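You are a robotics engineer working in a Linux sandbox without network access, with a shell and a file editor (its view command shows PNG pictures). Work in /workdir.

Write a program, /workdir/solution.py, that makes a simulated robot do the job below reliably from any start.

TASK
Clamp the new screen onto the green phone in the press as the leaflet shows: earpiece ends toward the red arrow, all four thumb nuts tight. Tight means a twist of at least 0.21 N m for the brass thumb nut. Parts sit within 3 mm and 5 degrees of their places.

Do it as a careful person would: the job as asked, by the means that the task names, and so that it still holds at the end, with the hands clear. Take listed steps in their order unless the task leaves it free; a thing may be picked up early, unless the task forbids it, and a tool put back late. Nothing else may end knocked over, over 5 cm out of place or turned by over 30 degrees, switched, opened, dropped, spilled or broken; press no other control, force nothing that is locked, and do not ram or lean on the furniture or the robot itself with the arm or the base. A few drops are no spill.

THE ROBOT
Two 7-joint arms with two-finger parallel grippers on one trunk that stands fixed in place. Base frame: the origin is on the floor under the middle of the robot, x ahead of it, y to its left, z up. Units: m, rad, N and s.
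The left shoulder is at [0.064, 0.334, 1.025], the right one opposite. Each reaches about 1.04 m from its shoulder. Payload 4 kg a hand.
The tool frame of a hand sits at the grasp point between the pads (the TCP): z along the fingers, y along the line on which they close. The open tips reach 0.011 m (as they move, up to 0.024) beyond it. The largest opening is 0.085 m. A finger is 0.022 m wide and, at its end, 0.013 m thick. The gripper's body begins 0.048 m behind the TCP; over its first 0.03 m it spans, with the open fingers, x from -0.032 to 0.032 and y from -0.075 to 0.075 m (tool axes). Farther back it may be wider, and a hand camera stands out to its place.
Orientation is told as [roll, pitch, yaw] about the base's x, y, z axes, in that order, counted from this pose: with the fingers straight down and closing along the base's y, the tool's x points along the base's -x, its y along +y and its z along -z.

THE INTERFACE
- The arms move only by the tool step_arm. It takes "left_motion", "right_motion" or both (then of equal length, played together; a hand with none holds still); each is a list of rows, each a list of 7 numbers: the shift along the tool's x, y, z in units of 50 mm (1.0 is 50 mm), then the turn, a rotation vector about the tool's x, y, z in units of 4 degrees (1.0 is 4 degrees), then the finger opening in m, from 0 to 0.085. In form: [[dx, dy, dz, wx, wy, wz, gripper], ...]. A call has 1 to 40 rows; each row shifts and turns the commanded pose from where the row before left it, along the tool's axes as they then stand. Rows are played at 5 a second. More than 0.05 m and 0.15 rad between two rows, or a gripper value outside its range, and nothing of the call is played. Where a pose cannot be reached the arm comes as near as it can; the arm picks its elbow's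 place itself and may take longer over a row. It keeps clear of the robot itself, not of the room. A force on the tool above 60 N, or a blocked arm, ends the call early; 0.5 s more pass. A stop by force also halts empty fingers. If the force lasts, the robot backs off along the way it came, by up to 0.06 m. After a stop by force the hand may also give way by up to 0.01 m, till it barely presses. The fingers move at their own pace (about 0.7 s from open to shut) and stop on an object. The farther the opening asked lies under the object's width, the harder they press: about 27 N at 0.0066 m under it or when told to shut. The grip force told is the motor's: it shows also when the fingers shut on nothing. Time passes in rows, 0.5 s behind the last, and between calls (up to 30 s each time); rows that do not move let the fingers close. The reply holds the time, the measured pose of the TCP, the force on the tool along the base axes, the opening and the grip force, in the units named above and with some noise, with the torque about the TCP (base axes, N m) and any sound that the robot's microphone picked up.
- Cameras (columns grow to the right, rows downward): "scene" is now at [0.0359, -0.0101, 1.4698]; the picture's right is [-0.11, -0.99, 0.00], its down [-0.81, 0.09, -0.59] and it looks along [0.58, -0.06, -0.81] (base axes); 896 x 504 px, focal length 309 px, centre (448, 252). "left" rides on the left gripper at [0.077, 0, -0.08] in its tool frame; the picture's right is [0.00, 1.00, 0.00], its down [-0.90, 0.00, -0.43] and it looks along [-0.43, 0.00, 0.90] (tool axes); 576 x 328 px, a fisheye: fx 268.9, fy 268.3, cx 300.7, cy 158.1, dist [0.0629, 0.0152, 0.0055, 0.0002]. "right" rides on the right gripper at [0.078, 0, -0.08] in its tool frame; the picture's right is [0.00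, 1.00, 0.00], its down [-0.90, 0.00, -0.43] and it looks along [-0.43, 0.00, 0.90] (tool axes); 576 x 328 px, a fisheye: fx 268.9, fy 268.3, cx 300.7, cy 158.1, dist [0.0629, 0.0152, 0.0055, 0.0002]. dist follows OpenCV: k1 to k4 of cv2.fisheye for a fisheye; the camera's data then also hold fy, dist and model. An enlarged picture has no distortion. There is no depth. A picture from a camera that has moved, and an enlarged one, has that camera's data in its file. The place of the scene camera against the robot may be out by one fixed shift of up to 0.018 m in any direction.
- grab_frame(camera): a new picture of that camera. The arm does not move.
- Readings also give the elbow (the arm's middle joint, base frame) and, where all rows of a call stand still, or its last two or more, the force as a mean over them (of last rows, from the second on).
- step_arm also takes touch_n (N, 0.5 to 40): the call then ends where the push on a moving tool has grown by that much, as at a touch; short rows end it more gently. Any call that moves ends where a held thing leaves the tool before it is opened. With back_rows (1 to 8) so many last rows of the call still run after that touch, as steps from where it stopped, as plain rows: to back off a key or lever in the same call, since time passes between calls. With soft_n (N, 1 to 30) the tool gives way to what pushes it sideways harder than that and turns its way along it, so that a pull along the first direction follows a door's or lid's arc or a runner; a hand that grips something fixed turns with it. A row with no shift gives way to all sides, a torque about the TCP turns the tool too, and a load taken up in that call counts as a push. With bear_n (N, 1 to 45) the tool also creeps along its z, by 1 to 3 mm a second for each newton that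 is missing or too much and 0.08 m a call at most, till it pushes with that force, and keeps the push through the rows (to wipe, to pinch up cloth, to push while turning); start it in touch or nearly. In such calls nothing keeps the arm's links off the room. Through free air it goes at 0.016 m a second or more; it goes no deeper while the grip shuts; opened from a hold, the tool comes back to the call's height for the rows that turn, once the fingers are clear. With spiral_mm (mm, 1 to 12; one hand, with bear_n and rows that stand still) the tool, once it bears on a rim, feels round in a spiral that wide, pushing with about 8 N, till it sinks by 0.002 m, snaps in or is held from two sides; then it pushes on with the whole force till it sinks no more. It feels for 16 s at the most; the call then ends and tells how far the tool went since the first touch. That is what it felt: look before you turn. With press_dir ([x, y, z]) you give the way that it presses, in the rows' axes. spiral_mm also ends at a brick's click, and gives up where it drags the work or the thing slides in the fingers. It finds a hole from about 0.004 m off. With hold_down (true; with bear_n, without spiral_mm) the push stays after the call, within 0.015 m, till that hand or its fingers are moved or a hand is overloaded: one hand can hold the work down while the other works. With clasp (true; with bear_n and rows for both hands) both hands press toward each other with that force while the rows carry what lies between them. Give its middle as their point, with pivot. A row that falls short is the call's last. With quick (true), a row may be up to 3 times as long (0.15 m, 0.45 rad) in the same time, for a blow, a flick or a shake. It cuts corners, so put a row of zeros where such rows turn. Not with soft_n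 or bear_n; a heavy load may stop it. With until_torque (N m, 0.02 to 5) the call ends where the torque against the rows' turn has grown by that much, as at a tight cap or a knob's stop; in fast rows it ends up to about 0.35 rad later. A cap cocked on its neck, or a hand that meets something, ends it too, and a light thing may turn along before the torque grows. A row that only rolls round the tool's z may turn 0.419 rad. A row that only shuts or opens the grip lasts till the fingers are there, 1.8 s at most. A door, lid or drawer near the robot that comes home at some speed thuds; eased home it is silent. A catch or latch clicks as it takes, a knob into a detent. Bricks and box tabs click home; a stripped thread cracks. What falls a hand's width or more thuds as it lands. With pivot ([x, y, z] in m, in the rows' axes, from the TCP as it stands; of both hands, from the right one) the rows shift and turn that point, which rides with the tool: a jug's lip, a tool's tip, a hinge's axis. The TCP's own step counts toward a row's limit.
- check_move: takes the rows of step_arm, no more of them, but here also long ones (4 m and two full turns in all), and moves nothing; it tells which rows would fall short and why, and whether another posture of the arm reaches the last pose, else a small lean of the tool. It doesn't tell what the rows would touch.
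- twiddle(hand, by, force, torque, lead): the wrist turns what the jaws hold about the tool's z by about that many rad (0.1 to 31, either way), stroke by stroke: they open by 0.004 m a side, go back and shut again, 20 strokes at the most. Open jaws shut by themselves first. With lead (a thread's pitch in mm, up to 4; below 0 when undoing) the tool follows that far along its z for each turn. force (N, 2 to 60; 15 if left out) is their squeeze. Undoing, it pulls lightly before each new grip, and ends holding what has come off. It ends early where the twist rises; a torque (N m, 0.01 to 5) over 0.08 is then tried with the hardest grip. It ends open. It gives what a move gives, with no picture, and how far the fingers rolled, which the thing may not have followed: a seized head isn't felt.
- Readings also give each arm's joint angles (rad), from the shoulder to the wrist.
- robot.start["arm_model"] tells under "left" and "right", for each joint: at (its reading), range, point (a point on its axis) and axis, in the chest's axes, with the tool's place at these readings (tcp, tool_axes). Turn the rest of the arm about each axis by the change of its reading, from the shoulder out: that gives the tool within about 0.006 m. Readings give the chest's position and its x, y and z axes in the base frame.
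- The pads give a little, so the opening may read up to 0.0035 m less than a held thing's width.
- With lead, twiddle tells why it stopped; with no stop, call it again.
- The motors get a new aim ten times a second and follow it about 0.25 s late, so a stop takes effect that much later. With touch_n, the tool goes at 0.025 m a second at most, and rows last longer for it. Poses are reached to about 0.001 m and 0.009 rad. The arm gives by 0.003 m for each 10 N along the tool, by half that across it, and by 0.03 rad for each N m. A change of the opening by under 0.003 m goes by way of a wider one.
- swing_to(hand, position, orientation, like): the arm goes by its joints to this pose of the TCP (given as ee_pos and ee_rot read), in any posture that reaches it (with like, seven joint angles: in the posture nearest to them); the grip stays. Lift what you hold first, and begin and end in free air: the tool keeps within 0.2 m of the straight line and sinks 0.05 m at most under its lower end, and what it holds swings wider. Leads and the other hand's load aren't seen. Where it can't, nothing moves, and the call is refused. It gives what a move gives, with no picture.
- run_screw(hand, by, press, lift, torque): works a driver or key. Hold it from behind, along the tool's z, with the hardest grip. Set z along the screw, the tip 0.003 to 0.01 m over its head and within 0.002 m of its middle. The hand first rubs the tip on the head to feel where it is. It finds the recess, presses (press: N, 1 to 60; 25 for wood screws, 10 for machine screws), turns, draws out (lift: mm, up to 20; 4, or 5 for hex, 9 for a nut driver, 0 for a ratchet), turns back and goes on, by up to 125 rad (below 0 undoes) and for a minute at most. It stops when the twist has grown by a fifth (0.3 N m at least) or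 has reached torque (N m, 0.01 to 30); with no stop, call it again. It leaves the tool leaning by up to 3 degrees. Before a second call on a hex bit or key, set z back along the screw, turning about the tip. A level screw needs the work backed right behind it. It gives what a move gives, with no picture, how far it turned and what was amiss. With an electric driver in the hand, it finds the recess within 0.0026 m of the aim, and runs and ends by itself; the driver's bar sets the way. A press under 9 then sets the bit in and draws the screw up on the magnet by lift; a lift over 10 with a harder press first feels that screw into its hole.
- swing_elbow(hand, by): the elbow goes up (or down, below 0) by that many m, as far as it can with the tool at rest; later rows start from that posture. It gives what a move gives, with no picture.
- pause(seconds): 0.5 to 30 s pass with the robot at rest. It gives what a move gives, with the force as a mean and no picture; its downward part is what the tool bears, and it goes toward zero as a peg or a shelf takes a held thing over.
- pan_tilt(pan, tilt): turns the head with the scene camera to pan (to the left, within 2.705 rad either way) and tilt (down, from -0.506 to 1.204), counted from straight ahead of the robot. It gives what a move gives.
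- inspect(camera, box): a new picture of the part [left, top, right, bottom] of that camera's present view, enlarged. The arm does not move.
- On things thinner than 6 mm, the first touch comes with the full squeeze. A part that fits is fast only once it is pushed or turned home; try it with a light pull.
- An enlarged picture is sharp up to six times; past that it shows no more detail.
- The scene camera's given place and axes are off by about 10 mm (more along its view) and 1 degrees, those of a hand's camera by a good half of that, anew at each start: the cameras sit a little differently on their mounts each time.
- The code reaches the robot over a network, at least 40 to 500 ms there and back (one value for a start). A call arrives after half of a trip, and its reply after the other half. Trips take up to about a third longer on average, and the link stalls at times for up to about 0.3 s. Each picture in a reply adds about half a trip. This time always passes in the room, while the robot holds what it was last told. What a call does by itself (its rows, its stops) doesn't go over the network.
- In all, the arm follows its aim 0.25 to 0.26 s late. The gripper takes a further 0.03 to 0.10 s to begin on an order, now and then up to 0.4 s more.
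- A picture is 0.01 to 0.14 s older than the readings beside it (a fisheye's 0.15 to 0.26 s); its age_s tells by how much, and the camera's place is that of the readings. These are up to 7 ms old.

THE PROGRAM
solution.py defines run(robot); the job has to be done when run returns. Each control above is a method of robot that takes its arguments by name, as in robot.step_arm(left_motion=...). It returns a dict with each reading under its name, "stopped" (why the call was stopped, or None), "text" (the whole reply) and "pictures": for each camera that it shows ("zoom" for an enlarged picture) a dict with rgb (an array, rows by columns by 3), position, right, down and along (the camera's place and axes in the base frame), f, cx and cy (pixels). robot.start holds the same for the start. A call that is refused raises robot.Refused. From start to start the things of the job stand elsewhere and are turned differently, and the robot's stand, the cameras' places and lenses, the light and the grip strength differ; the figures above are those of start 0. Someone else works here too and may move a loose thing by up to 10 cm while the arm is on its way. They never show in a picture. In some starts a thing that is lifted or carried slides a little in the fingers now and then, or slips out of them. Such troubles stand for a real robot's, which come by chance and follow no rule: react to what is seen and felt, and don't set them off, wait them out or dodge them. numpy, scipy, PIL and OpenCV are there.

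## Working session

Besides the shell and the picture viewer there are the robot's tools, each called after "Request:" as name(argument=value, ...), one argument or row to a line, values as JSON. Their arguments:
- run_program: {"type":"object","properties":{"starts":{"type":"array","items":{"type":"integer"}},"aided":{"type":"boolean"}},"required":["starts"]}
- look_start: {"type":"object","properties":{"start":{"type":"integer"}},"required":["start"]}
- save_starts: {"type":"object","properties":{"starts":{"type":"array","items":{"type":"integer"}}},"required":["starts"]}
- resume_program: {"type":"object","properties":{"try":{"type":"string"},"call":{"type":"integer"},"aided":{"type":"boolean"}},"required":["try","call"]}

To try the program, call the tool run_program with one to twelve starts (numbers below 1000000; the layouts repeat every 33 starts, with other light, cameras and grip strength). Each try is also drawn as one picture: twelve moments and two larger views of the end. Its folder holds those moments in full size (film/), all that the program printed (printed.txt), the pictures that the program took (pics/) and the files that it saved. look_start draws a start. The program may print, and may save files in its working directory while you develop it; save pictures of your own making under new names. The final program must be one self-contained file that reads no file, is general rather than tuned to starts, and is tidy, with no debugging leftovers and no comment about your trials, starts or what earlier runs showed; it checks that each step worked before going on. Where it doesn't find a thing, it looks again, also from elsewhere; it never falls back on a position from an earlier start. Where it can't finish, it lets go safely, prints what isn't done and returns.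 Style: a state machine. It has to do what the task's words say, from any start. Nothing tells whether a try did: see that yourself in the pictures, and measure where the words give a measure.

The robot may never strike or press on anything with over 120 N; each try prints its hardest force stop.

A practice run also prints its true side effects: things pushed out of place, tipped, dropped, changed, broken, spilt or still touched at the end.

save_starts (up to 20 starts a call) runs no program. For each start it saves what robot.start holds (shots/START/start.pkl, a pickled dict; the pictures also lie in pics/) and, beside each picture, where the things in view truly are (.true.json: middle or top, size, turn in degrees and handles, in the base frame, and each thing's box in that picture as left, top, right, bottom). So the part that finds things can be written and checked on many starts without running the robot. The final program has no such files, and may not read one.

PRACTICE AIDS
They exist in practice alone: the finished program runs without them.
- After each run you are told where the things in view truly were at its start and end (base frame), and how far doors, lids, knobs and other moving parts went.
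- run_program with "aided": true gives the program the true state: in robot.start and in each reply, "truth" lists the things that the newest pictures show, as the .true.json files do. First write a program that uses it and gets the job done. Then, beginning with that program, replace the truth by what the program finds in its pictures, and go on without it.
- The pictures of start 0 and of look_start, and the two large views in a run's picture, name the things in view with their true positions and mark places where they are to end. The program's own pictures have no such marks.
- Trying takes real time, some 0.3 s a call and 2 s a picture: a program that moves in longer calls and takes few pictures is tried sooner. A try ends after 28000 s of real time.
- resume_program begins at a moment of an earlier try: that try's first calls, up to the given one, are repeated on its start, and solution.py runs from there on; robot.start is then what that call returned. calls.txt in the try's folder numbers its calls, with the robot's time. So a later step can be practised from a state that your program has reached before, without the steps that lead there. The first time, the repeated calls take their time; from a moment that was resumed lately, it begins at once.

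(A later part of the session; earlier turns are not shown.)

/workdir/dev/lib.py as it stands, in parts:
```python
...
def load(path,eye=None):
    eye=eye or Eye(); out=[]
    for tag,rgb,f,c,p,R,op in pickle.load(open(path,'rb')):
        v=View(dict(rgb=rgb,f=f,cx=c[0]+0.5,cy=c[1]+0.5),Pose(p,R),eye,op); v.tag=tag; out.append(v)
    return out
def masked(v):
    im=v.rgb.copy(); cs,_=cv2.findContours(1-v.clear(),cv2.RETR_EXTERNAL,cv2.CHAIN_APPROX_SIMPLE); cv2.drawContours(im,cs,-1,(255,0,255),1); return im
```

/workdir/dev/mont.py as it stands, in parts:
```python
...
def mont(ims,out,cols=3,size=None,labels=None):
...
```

```bash
cd /workdir; ls; ls dev; wc -l dev/*.py; cat dev/10_geom.py dev/20_view.py
```

```text
dev
pics
runs
shots
solution.py
start0
10_geom.py
20_view.py
50_arm.py
ba0.py
ba1.py
ba2.py
ba3.py
ba4.py
ba5.py
ba6.py
base0.py
cams5.pkl
d0.npy
lib.py
meas.py
mont.py
t_collect.py
   73 dev/10_geom.py
   90 dev/20_view.py
  164 dev/50_arm.py
   34 dev/ba0.py
   18 dev/ba1.py
   21 dev/ba2.py
   35 dev/ba3.py
   35 dev/ba4.py
   22 dev/ba5.py
   16 dev/ba6.py
   91 dev/base0.py
   11 dev/lib.py
    6 dev/meas.py
   12 dev/mont.py
   26 dev/t_collect.py
  654 total
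import cv2
import numpy as np
from scipy.spatial.transform import Rotation

MM = 0.001
UP = np.array([0.0, 0.0, 1.0])
DOWNWARD = np.diag([-1.0, 1.0, -1.0])


# ---------------------------------------------------------------- geometry

def unit(v):
    return v / np.linalg.norm(v, axis=-1, keepdims=True)


def turn(axis, degrees):
    return Rotation.from_euler(axis, degrees, degrees=True).as_matrix()


def spin(vector):
    return Rotation.from_rotvec(vector).as_matrix()


def spin_between(a, b):
    """The rotation vector (base axes) that takes the axes a to the axes b."""
    return Rotation.from_matrix(b @ a.T).as_rotvec()


def degrees_between(a, b):
    return float(np.degrees(np.arccos(np.clip(unit(a) @ unit(b), -1, 1))))


def wrap(degrees):
    return (degrees + 180.0) % 360.0 - 180.0


class Pose:
    """A rigid frame: its origin p and its axes, the columns of R."""

    def __init__(self, p=(0, 0, 0), R=None):
        self.p = np.array(p, float)
        self.R = np.eye(3) if R is None else np.array(R, float)

    def __matmul__(self, other):
        return Pose(self.p + self.R @ other.p, self.R @ other.R)

    def inverse(self):
        return Pose(-self.R.T @ self.p, self.R.T)

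    def to_outer(self, points):
        return np.asarray(points) @ self.R.T + self.p

    def to_inner(self, points):
        return (np.asarray(points) - self.p) @ self.R

    def shifted(self, by):
        return Pose(self.p + by, self.R)

    def nudged(self, step):
        """Shifted by step[:3] and turned about its own origin by step[3:] (outer axes)."""
        return Pose(self.p + step[:3], spin(step[3:]) @ self.R)

    def step_to(self, other):
        return np.r_[other.p - self.p, spin_between(self.R, other.R)]

    @property
    def yaw(self):
        return float(np.degrees(np.arctan2(self.R[1, 0], self.R[0, 0])))

    @property
    def tilt(self):
        return float(np.degrees(np.arccos(min(1.0, abs(self.R[2, 2])))))


# ---------------------------------------------------------------- pictures

LENS_R = Rotation.from_euler("xyz", [-25.5, 0, 90], degrees=True).as_matrix()
LENS = Pose([0.0775, 0.0, -0.080], LENS_R)      # a hand camera in its tool frame, as told
BENCH_COLOUR = np.array([150.0, 136.0, 98.0])   # pictures are balanced to this bench colour

CHANNELS = {
    "light": (0.33, 0.34, 0.33),
    "red": (1.0, -1.0, 0.0),
    "blue": (-1.0, 0.0, 1.0),
    "green": (-1.0, 1.0, 0.0),
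    "warm": (0.7, 0.3, -1.0),
}


def tip_reach(opening):
    """How far the finger tips stand out beyond the TCP at this opening."""
    return 0.011 + np.sqrt(0.0575 ** 2 - (opening / 2 - 0.0057) ** 2) - 0.04405


def corners(x, y, z):
    return np.array([[a, b, c] for a in x for b in y for c in z], float)


class Eye:
    """What is learnt about one hand camera: its true mount and its colour gains."""

    def __init__(self):
        self.mount = LENS
        self.gain = np.ones(3)


class View:
    """An enlarged (pinhole) picture and the tool pose from which it was taken."""

    def __init__(self, picture, tool, eye, opening):
        self.rgb = picture["rgb"]
        self.f = float(picture["f"])
        self.centre = np.array([picture["cx"], picture["cy"]], float) - 0.5
        self.tool, self.eye, self.opening = tool, eye, opening
        self.slack = np.zeros(6)
        self._channels = {}
        self._clear = None

    @property
    def camera(self):
        return self.tool.nudged(self.slack) @ self.eye.mount

    def project(self, points):
        inner = self.camera.to_inner(points)
        return self.centre + self.f * inner[..., :2] / np.maximum(inner[..., 2:], 0.005)

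    def colours(self):
        return self.rgb.astype(np.float32) * self.eye.gain.astype(np.float32)

    def channel(self, name):
        if name not in self._channels:
            plain = self.colours() @ np.array(CHANNELS[name], np.float32)
            self._channels[name] = cv2.GaussianBlur(plain, (0, 0), 0.9)
        return self._channels[name]

    def clear(self):
        """1 where the picture is not hidden by the gripper."""
        if self._clear is None:
            half, tip = self.opening / 2, tip_reach(self.opening)
            blocks = [corners((-0.04, 0.04), (-0.06, 0.06), (-0.075, -0.044))]
            for side in (-1, 1):
                blocks.append(corners((-0.0125, 0.0125), (side * (half - 0.0015), side * (half + 0.016)),
                                      (tip - 0.04, tip + 0.0015)))
                blocks.append(corners((-0.021, 0.021), (side * (half - 0.004), side * (half + 0.038)),
                                      (-0.07, tip - 0.037)))
            mask = np.ones(self.rgb.shape[:2], np.uint8)
            held_from = self.tool.nudged(self.slack)
            for block in blocks:
                outline = np.clip(self.project(held_from.to_outer(block)), -5000, 5000)
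                cv2.fillConvexPoly(mask, cv2.convexHull(outline.astype(np.int32)), 0)
            self._clear = mask
        return self._clear

    def shows(self, points):
        pixels = self.project(points).astype(np.float32).reshape(1, -1, 2)
        return cv2.remap(self.clear(), pixels, None, cv2.INTER_NEAREST)[0] > 0

    def from_above(self, grid):
        """The colours seen at a grid of points, and where they are seen at all."""
        pixels = self.project(grid).astype(np.float32)
        return (cv2.remap(self.colours(), pixels, None, cv2.INTER_LINEAR),
                cv2.remap(self.clear(), pixels, None, cv2.INTER_NEAREST) > 0)
```

```bash
cd /workdir; cat dev/50_arm.py dev/t_collect.py dev/lib.py dev/mont.py
```

```text
# ---------------------------------------------------------------- the arms

UPPER_ARM, FOREARM, HAND_LENGTH = 0.4208, 0.3144, 0.3095
WIDE = 0.085


def facing(yaw, pitch=0.0, roll=0.0):
    """Tool axes: fingers down and the camera behind them (toward the robot) at yaw 0."""
    return turn("z", yaw) @ turn("y", pitch) @ turn("x", roll) @ DOWNWARD


class Chain:
    """The joints of one arm, for choosing postures with the elbow up."""

    def __init__(self, model, chest):
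        self.at = np.array(model["at"])
        self.points = np.array(model["point"]) + chest
        self.axes = unit(np.array(model["axis"], float))
        self.limits = np.array(model["range"])
        self.tool = Pose(np.array(model["tcp"]) + chest, np.array(model["tool_axes"]).T)
        self.shoulder = np.r_[self.points[0, :2], self.points[1, 2]]

    def forward(self, angles):
        frame, points, axes = Pose(), [], []
        turns = spin(self.axes * (angles - self.at)[:, None])
        for point, axis, R in zip(self.points, self.axes, turns):
            points.append(frame.to_outer(point))
            axes.append(frame.R @ axis)
            frame = frame @ Pose(point - R @ point, R)
        return frame @ self.tool, np.array(points), np.array(axes)

    def solve(self, goal, seed, swivel):
        angles = np.array(seed, float)
        for _ in range(60):
            tool, points, axes = self.forward(angles)
            error = np.r_[tool.step_to(goal), swivel - angles[2]]
            if np.abs(error).max() < 5e-4:
                return angles
            jacobian = np.vstack([np.cross(axes, tool.p - points).T, axes.T, np.eye(7)[2]])
            step = jacobian.T @ np.linalg.solve(jacobian @ jacobian.T + 1e-4 * np.eye(7), error)
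            angles += step * min(1.0, 0.5 / np.abs(step).max())
        return None

    def stretch(self, goal):
        """The share of the arm's full length that this tool pose takes."""
        wrist = goal.p - HAND_LENGTH * goal.R[:, 2]
        return np.linalg.norm(wrist - self.shoulder) / (UPPER_ARM + FOREARM)

    def posture(self, goals):
        """Joint angles for the first goal from which the others follow, or None."""
        toward = goals[0].p - self.shoulder
        seed = [np.arctan2(toward[1], toward[0]) * self.axes[0, 2], 0.6, 0, 1.3, 0, 1.2, 0]
        for swivel in (0.0, 0.35, -0.35, 0.7, -0.7, 1.0, -1.0):
            path = [self.solve(goals[0], seed, swivel)]
            if path[0] is None:
                continue
            path[0][6] = np.radians(wrap(np.degrees(path[0][6])))
            for goal in goals[1:]:
                if path[-1] is not None:
                    path.append(self.solve(goal, path[-1], swivel))
            if path[-1] is not None and np.all((path > self.limits[:, 0] + 0.12) & (path < self.limits[:, 1] - 0.12)):
                return path[0]
        return None


class Arm:
    """One arm, its gripper and its camera. It keeps track of the commanded pose."""

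    def __init__(self, robot, name):
        self.robot, self.name = robot, name
        self.reply = robot.start
        self.chain = Chain(robot.start["arm_model"][name], np.array(robot.start["chest position"]))
        self.lens = robot.start["pictures"][name]
        self.eye = Eye()
        self.aim = self.measured
        self.opening = WIDE

    def reading(self, what):
        return self.reply[f"{self.name}_{what}"]

    @property
    def measured(self):
        return Pose(self.reading("ee_pos"), Rotation.from_euler("xyz", self.reading("ee_rot")).as_matrix() @ DOWNWARD)

    @property
    def width(self):
        return self.reading("gripper_width")

    def rows(self, start, goal, pace):
        step = start.step_to(goal)
        count = int(max(1, np.ceil(np.linalg.norm(step[:3]) / pace), np.ceil(np.linalg.norm(step[3:]) / 0.12)))
        rows = []
        for i in range(count):
            R = start.nudged(step * i / count).R
            rows.append([*(R.T @ step[:3] / count / 0.05), *(np.degrees(R.T @ step[3:] / count) / 4), self.opening])
        return rows

    def play(self, rows, **options):
        rows = [[float(value) for value in row] for row in rows]
        for first in range(0, len(rows), 40):
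            self.reply = self.robot.step_arm(**{f"{self.name}_motion": rows[first:first + 40]}, **options)
            if self.reply["stopped"]:
                return False
        return True

    def still(self, count):
        return [[0, 0, 0, 0, 0, 0, self.opening]] * count

    def move(self, *goals, pace=0.04, rest=1, **options):
        """Straight lines through the goals. Tells whether the last one was reached."""
        rows, start = [], self.aim
        for goal in goals:
            rows += self.rows(start, goal, pace)
            start = goal
        arrived = self.play(rows + self.still(rest), **options) and "out of reach" not in self.reply["text"]
        self.aim = goals[-1] if arrived else self.measured
        return arrived

    def swing(self, goal, then=()):
        like = self.chain.posture([goal, *then])
        if like is None:
            return False
        angles = Rotation.from_matrix(goal.R @ DOWNWARD).as_euler("xyz")
        try:
            self.reply = self.robot.swing_to(hand=self.name, position=goal.p.tolist(),
                                             orientation=angles.tolist(), like=like.tolist())
        except self.robot.Refused:
            return False
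        self.aim = self.measured if self.reply["stopped"] else goal
        return not self.reply["stopped"]

    def grip(self, opening):
        self.opening = opening
        self.play(self.still(1))

    def look(self, points):
        """An enlarged picture that takes in these points."""
        inner = (self.aim @ self.eye.mount).to_inner(points)
        across = np.hypot(inner[:, 0], inner[:, 1])
        angle = np.arctan2(across, inner[:, 2])
        bent = angle * np.polyval([*self.lens["dist"][::-1], 1.0], angle ** 2)
        pixels = inner[:, :2] * (self.lens["f"] * bent / np.maximum(across, 1e-9))[:, None]
        pixels += (self.lens["cx"], self.lens["cy"])
        height, width = self.lens["rgb"].shape[:2]
        low = np.clip(pixels.min(0), 0, (width - 40, height - 40))
        high = np.clip(pixels.max(0), low + 40, (width, height))
        return self.enlarge([*low, *high])

    def enlarge(self, box):
        picture = self.robot.inspect(camera=self.name, box=[int(v) for v in box])["pictures"]["zoom"]
        axes = Rotation.from_matrix(np.array([picture["right"], picture["down"], picture["along"]]).T).as_matrix()
        by_camera = Pose(picture["position"], axes) @ LENS.inverse()
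        tool = by_camera.nudged(by_camera.step_to(self.measured) / 2)
        tool = tool.shifted(0.4 * (self.aim.p - tool.p))
        return View(picture, tool, self.eye, self.width)


def viewpoint(target, distance, R, below=0.0):
    """The tool pose with axes R whose camera has the target this far ahead (and `below` rad down)."""
    camera = R @ LENS.R
    place = np.array(target) - distance * (camera @ (0, np.sin(below), np.cos(below)))
    return Pose(place - R @ LENS.p, R)

import pickle
def run(robot):
    left,right=Arm(robot,'left'),Arm(robot,'right')
    V=[]
    def keep(v,tag): V.append((tag,v.rgb,v.f,v.centre,v.tool.p,v.tool.R,v.opening)); return v
    left.swing(Pose([0.36,0.36,1.08],facing(180))) or print("FAIL")
    right.grip(0.004)
    over=[]
    for y in (-0.30,-0.02):
        ok=right.swing(viewpoint([0.48,y,0.74],0.43,facing(180,22)))
        ok or print("FAIL")
        over.append(keep(right.enlarge([80,0,520,230]),'over'))
    xs=np.arange(0.35,0.8,0.002); ys=np.arange(-0.35,0.05,0.002)
    grid=np.stack([*np.meshgrid(xs,ys,indexing='ij'),np.full((len(xs),len(ys)),0.752)],-1)
    im,ok=over[0].from_above(grid)
    red=cv2.blur(((im[...,0]>2.0*im[...,1])&(im[...,1]<1.35*im[...,2])&(im[...,0]>70)).astype(np.float32),(7,7))
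    i=np.unravel_index(red.argmax(),red.shape); c=grid[i]-[0.08,0,0]; print('press',c,red.max())
    right.grip(0.085)
    box=c+corners((-0.1,0.1),(-0.07,0.07),(0,))
    for yaw,pitch,roll,dist in ((180,20,0,0.24),(100,5,12,0.22),(260,5,12,0.22),(340,12,0,0.22)):
        ok=right.swing(viewpoint(c,dist,facing(yaw,pitch,roll),-0.12)); ok or print("FAIL")
        keep(right.look(box),'press')
    for p in ([-0.07,0.2,0],[0.09,0.2,0],[0.03,-0.2,0]):
        ok=right.swing(viewpoint(c+p,0.27,facing(180,25),-0.12)); ok or print("FAIL")
        keep(right.look(c+p+corners((-0.12,0.12),(-0.13,0.13),(0,))),'mid')
    pickle.dump(V,open('views.pkl','wb'))
import pickle,glob,os,json,sys
for _f in sorted(glob.glob(os.path.dirname(os.path.abspath(__file__))+'/[0-9][0-9]_*.py')): exec(compile(open(_f).read(),_f,'exec'))
from mont import mont
np.set_printoptions(precision=2,suppress=True,linewidth=170)
def load(path,eye=None):
    eye=eye or Eye(); out=[]
    for tag,rgb,f,c,p,R,op in pickle.load(open(path,'rb')):
        v=View(dict(rgb=rgb,f=f,cx=c[0]+0.5,cy=c[1]+0.5),Pose(p,R),eye,op); v.tag=tag; out.append(v)
    return out
def masked(v):
    im=v.rgb.copy(); cs,_=cv2.findContours(1-v.clear(),cv2.RETR_EXTERNAL,cv2.CHAIN_APPROX_SIMPLE); cv2.drawContours(im,cs,-1,(255,0,255),1); return im
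import sys
from PIL import Image, ImageDraw
def mont(ims,out,cols=3,size=None,labels=None):
    ims=[Image.open(i) if isinstance(i,str) else Image.fromarray(i) for i in ims]
    if size: ims=[i.resize((size,int(i.size[1]*size/i.size[0])),Image.LANCZOS) for i in ims]
    w=max(i.size[0] for i in ims); h=max(i.size[1] for i in ims)
    W=Image.new('RGB',(w*min(cols,len(ims)),h*((len(ims)+cols-1)//cols)))
    for k,i in enumerate(ims):
        i=i.convert('RGB')
        if labels: ImageDraw.Draw(i).text((4,4),str(labels[k]),fill=(255,0,255))
        W.paste(i,((k%cols)*w,(k//cols)*h))
    W.save(out)
```

```bash
cd /workdir; mkdir -p pics; python3 -c "
import sys; sys.path.insert(0,'dev')
from lib import *
V=load('runs/007_start1/views.pkl')
mont([masked(v) for v in V],'pics/m1.png',cols=3,labels=[v.tag for v in V])
"; ls runs; cat shots/1/pics/000_scene.true.json | head -c 2500
```

```text
002_start1
003_start0
004_start0
005_start0
006_start0
007_start1
007_start10
007_start11
007_start2
007_start3
007_start4
007_start5
007_start6
007_start7
007_start8
007_start9
{"time_s": 0.0, "things": [{"name": "orange rubber pad", "centre": [0.522, -0.012, 0.753], "size": [0.059, 0.121, 0.005], "yaw": 103.0, "tilt": 0, "foot_top_z": [0.751, 0.756], "box": [392, 254, 430, 298]}, {"name": "screenless green phone", "centre": [0.46, -0.205, 0.753], "size": [0.059, 0.121, 0.009], "yaw": 152.0, "tilt": 9, "foot_top_z": [0.739, 0.766], "box": [464, 266, 512, 300]}, {"name": "white-edged new screen", "centre": [0.74, -0.121, 0.743], "size": [0.056, 0.118, 0.003], "yaw": 2.0, "tilt": 2, "foot_top_z": [0.74, 0.746], "box": [417, 203, 459, 221]}, {"name": "orange rubber pad", "centre": [0.787, 0.11, 0.744], "size": [0.059, 0.121, 0.005], "yaw": -98.0, "tilt": 1, "foot_top_z": [0.74, 0.748]},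 {"name": "clear press plate", "centre": [0.683, -0.313, 0.757], "size": [0.122, 0.14, 0.034], "yaw": -104.0, "tilt": 0, "foot_top_z": [0.74, 0.774]}, {"name": "brass thumb nut", "centre": [0.508, -0.309, 0.747], "size": [0.028, 0.028, 0.015], "yaw": -21.0, "tilt": 0, "foot_top_z": [0.74, 0.755]}, {"name": "brass thumb nut", "centre": [0.55, -0.414, 0.747], "size": [0.028, 0.028, 0.015], "yaw": 58.0, "tilt": 0, "foot_top_z": [0.74, 0.755]}, {"name": "brass thumb nut", "centre": [0.564, -0.269, 0.747], "size": [0.028, 0.028, 0.015], "yaw": 90.0, "tilt": 0, "foot_top_z": [0.74, 0.755]}, {"name": "brass thumb nut", "centre": [0.634, -0.432, 0.747], "size": [0.028, 0.028, 0.015], "yaw": -11.0, "tilt": 0, "foot_top_z": [0.74, 0.755]}, {"name": "flip phone", "centre": [0.5, 0.245, 0.748], "size": [0.047, 0.094, 0.017], "yaw": -86.0, "tilt": 0, "foot_top_z": [0.74, 0.757], "box": [296, 283, 319, 322]}, {"name": "travel charger", "centre": [0.619, 0.244, 0.748], "size": [0.036, 0.068, 0.017], "yaw": -96.0, "tilt": 0, "foot_top_z": [0.74, 0.757], "box": [300, 252, 318, 275]}, {"name": "earphones", "centre": [0.715, 0.245, 0.748], "size": [0.046, 0.07, 0.017], "yaw": -87.0, "tilt": 0, "foot_top_z": [0.74, 0.757], "box": [302, 224, 321, 248]}, {"name": "mailer right inner wall", "centre": [0.545, 0.358, 0.741], "handles": [[0.545, 0.338, 0.741]], "moves": "turns", "axis": [-1.0, 0.0, 0.0], "pivot": [0.545, 0.387, 0.741], "now": 0.0, "shut_open": [90.0, 0.0], "box": [246, 277, 277, 317]}, {"name": "mailer right wall top", "centre": [0.545, 0.39, 0.741], "moves": "turns", "axis": [-1.0, 0.0, 0.0], "pivot": [0.545, 0.394, 0.741], "now": 0.0, "shut_open": [90.0, 0.0], "box": [244, 280, 253, 317]}]}
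```

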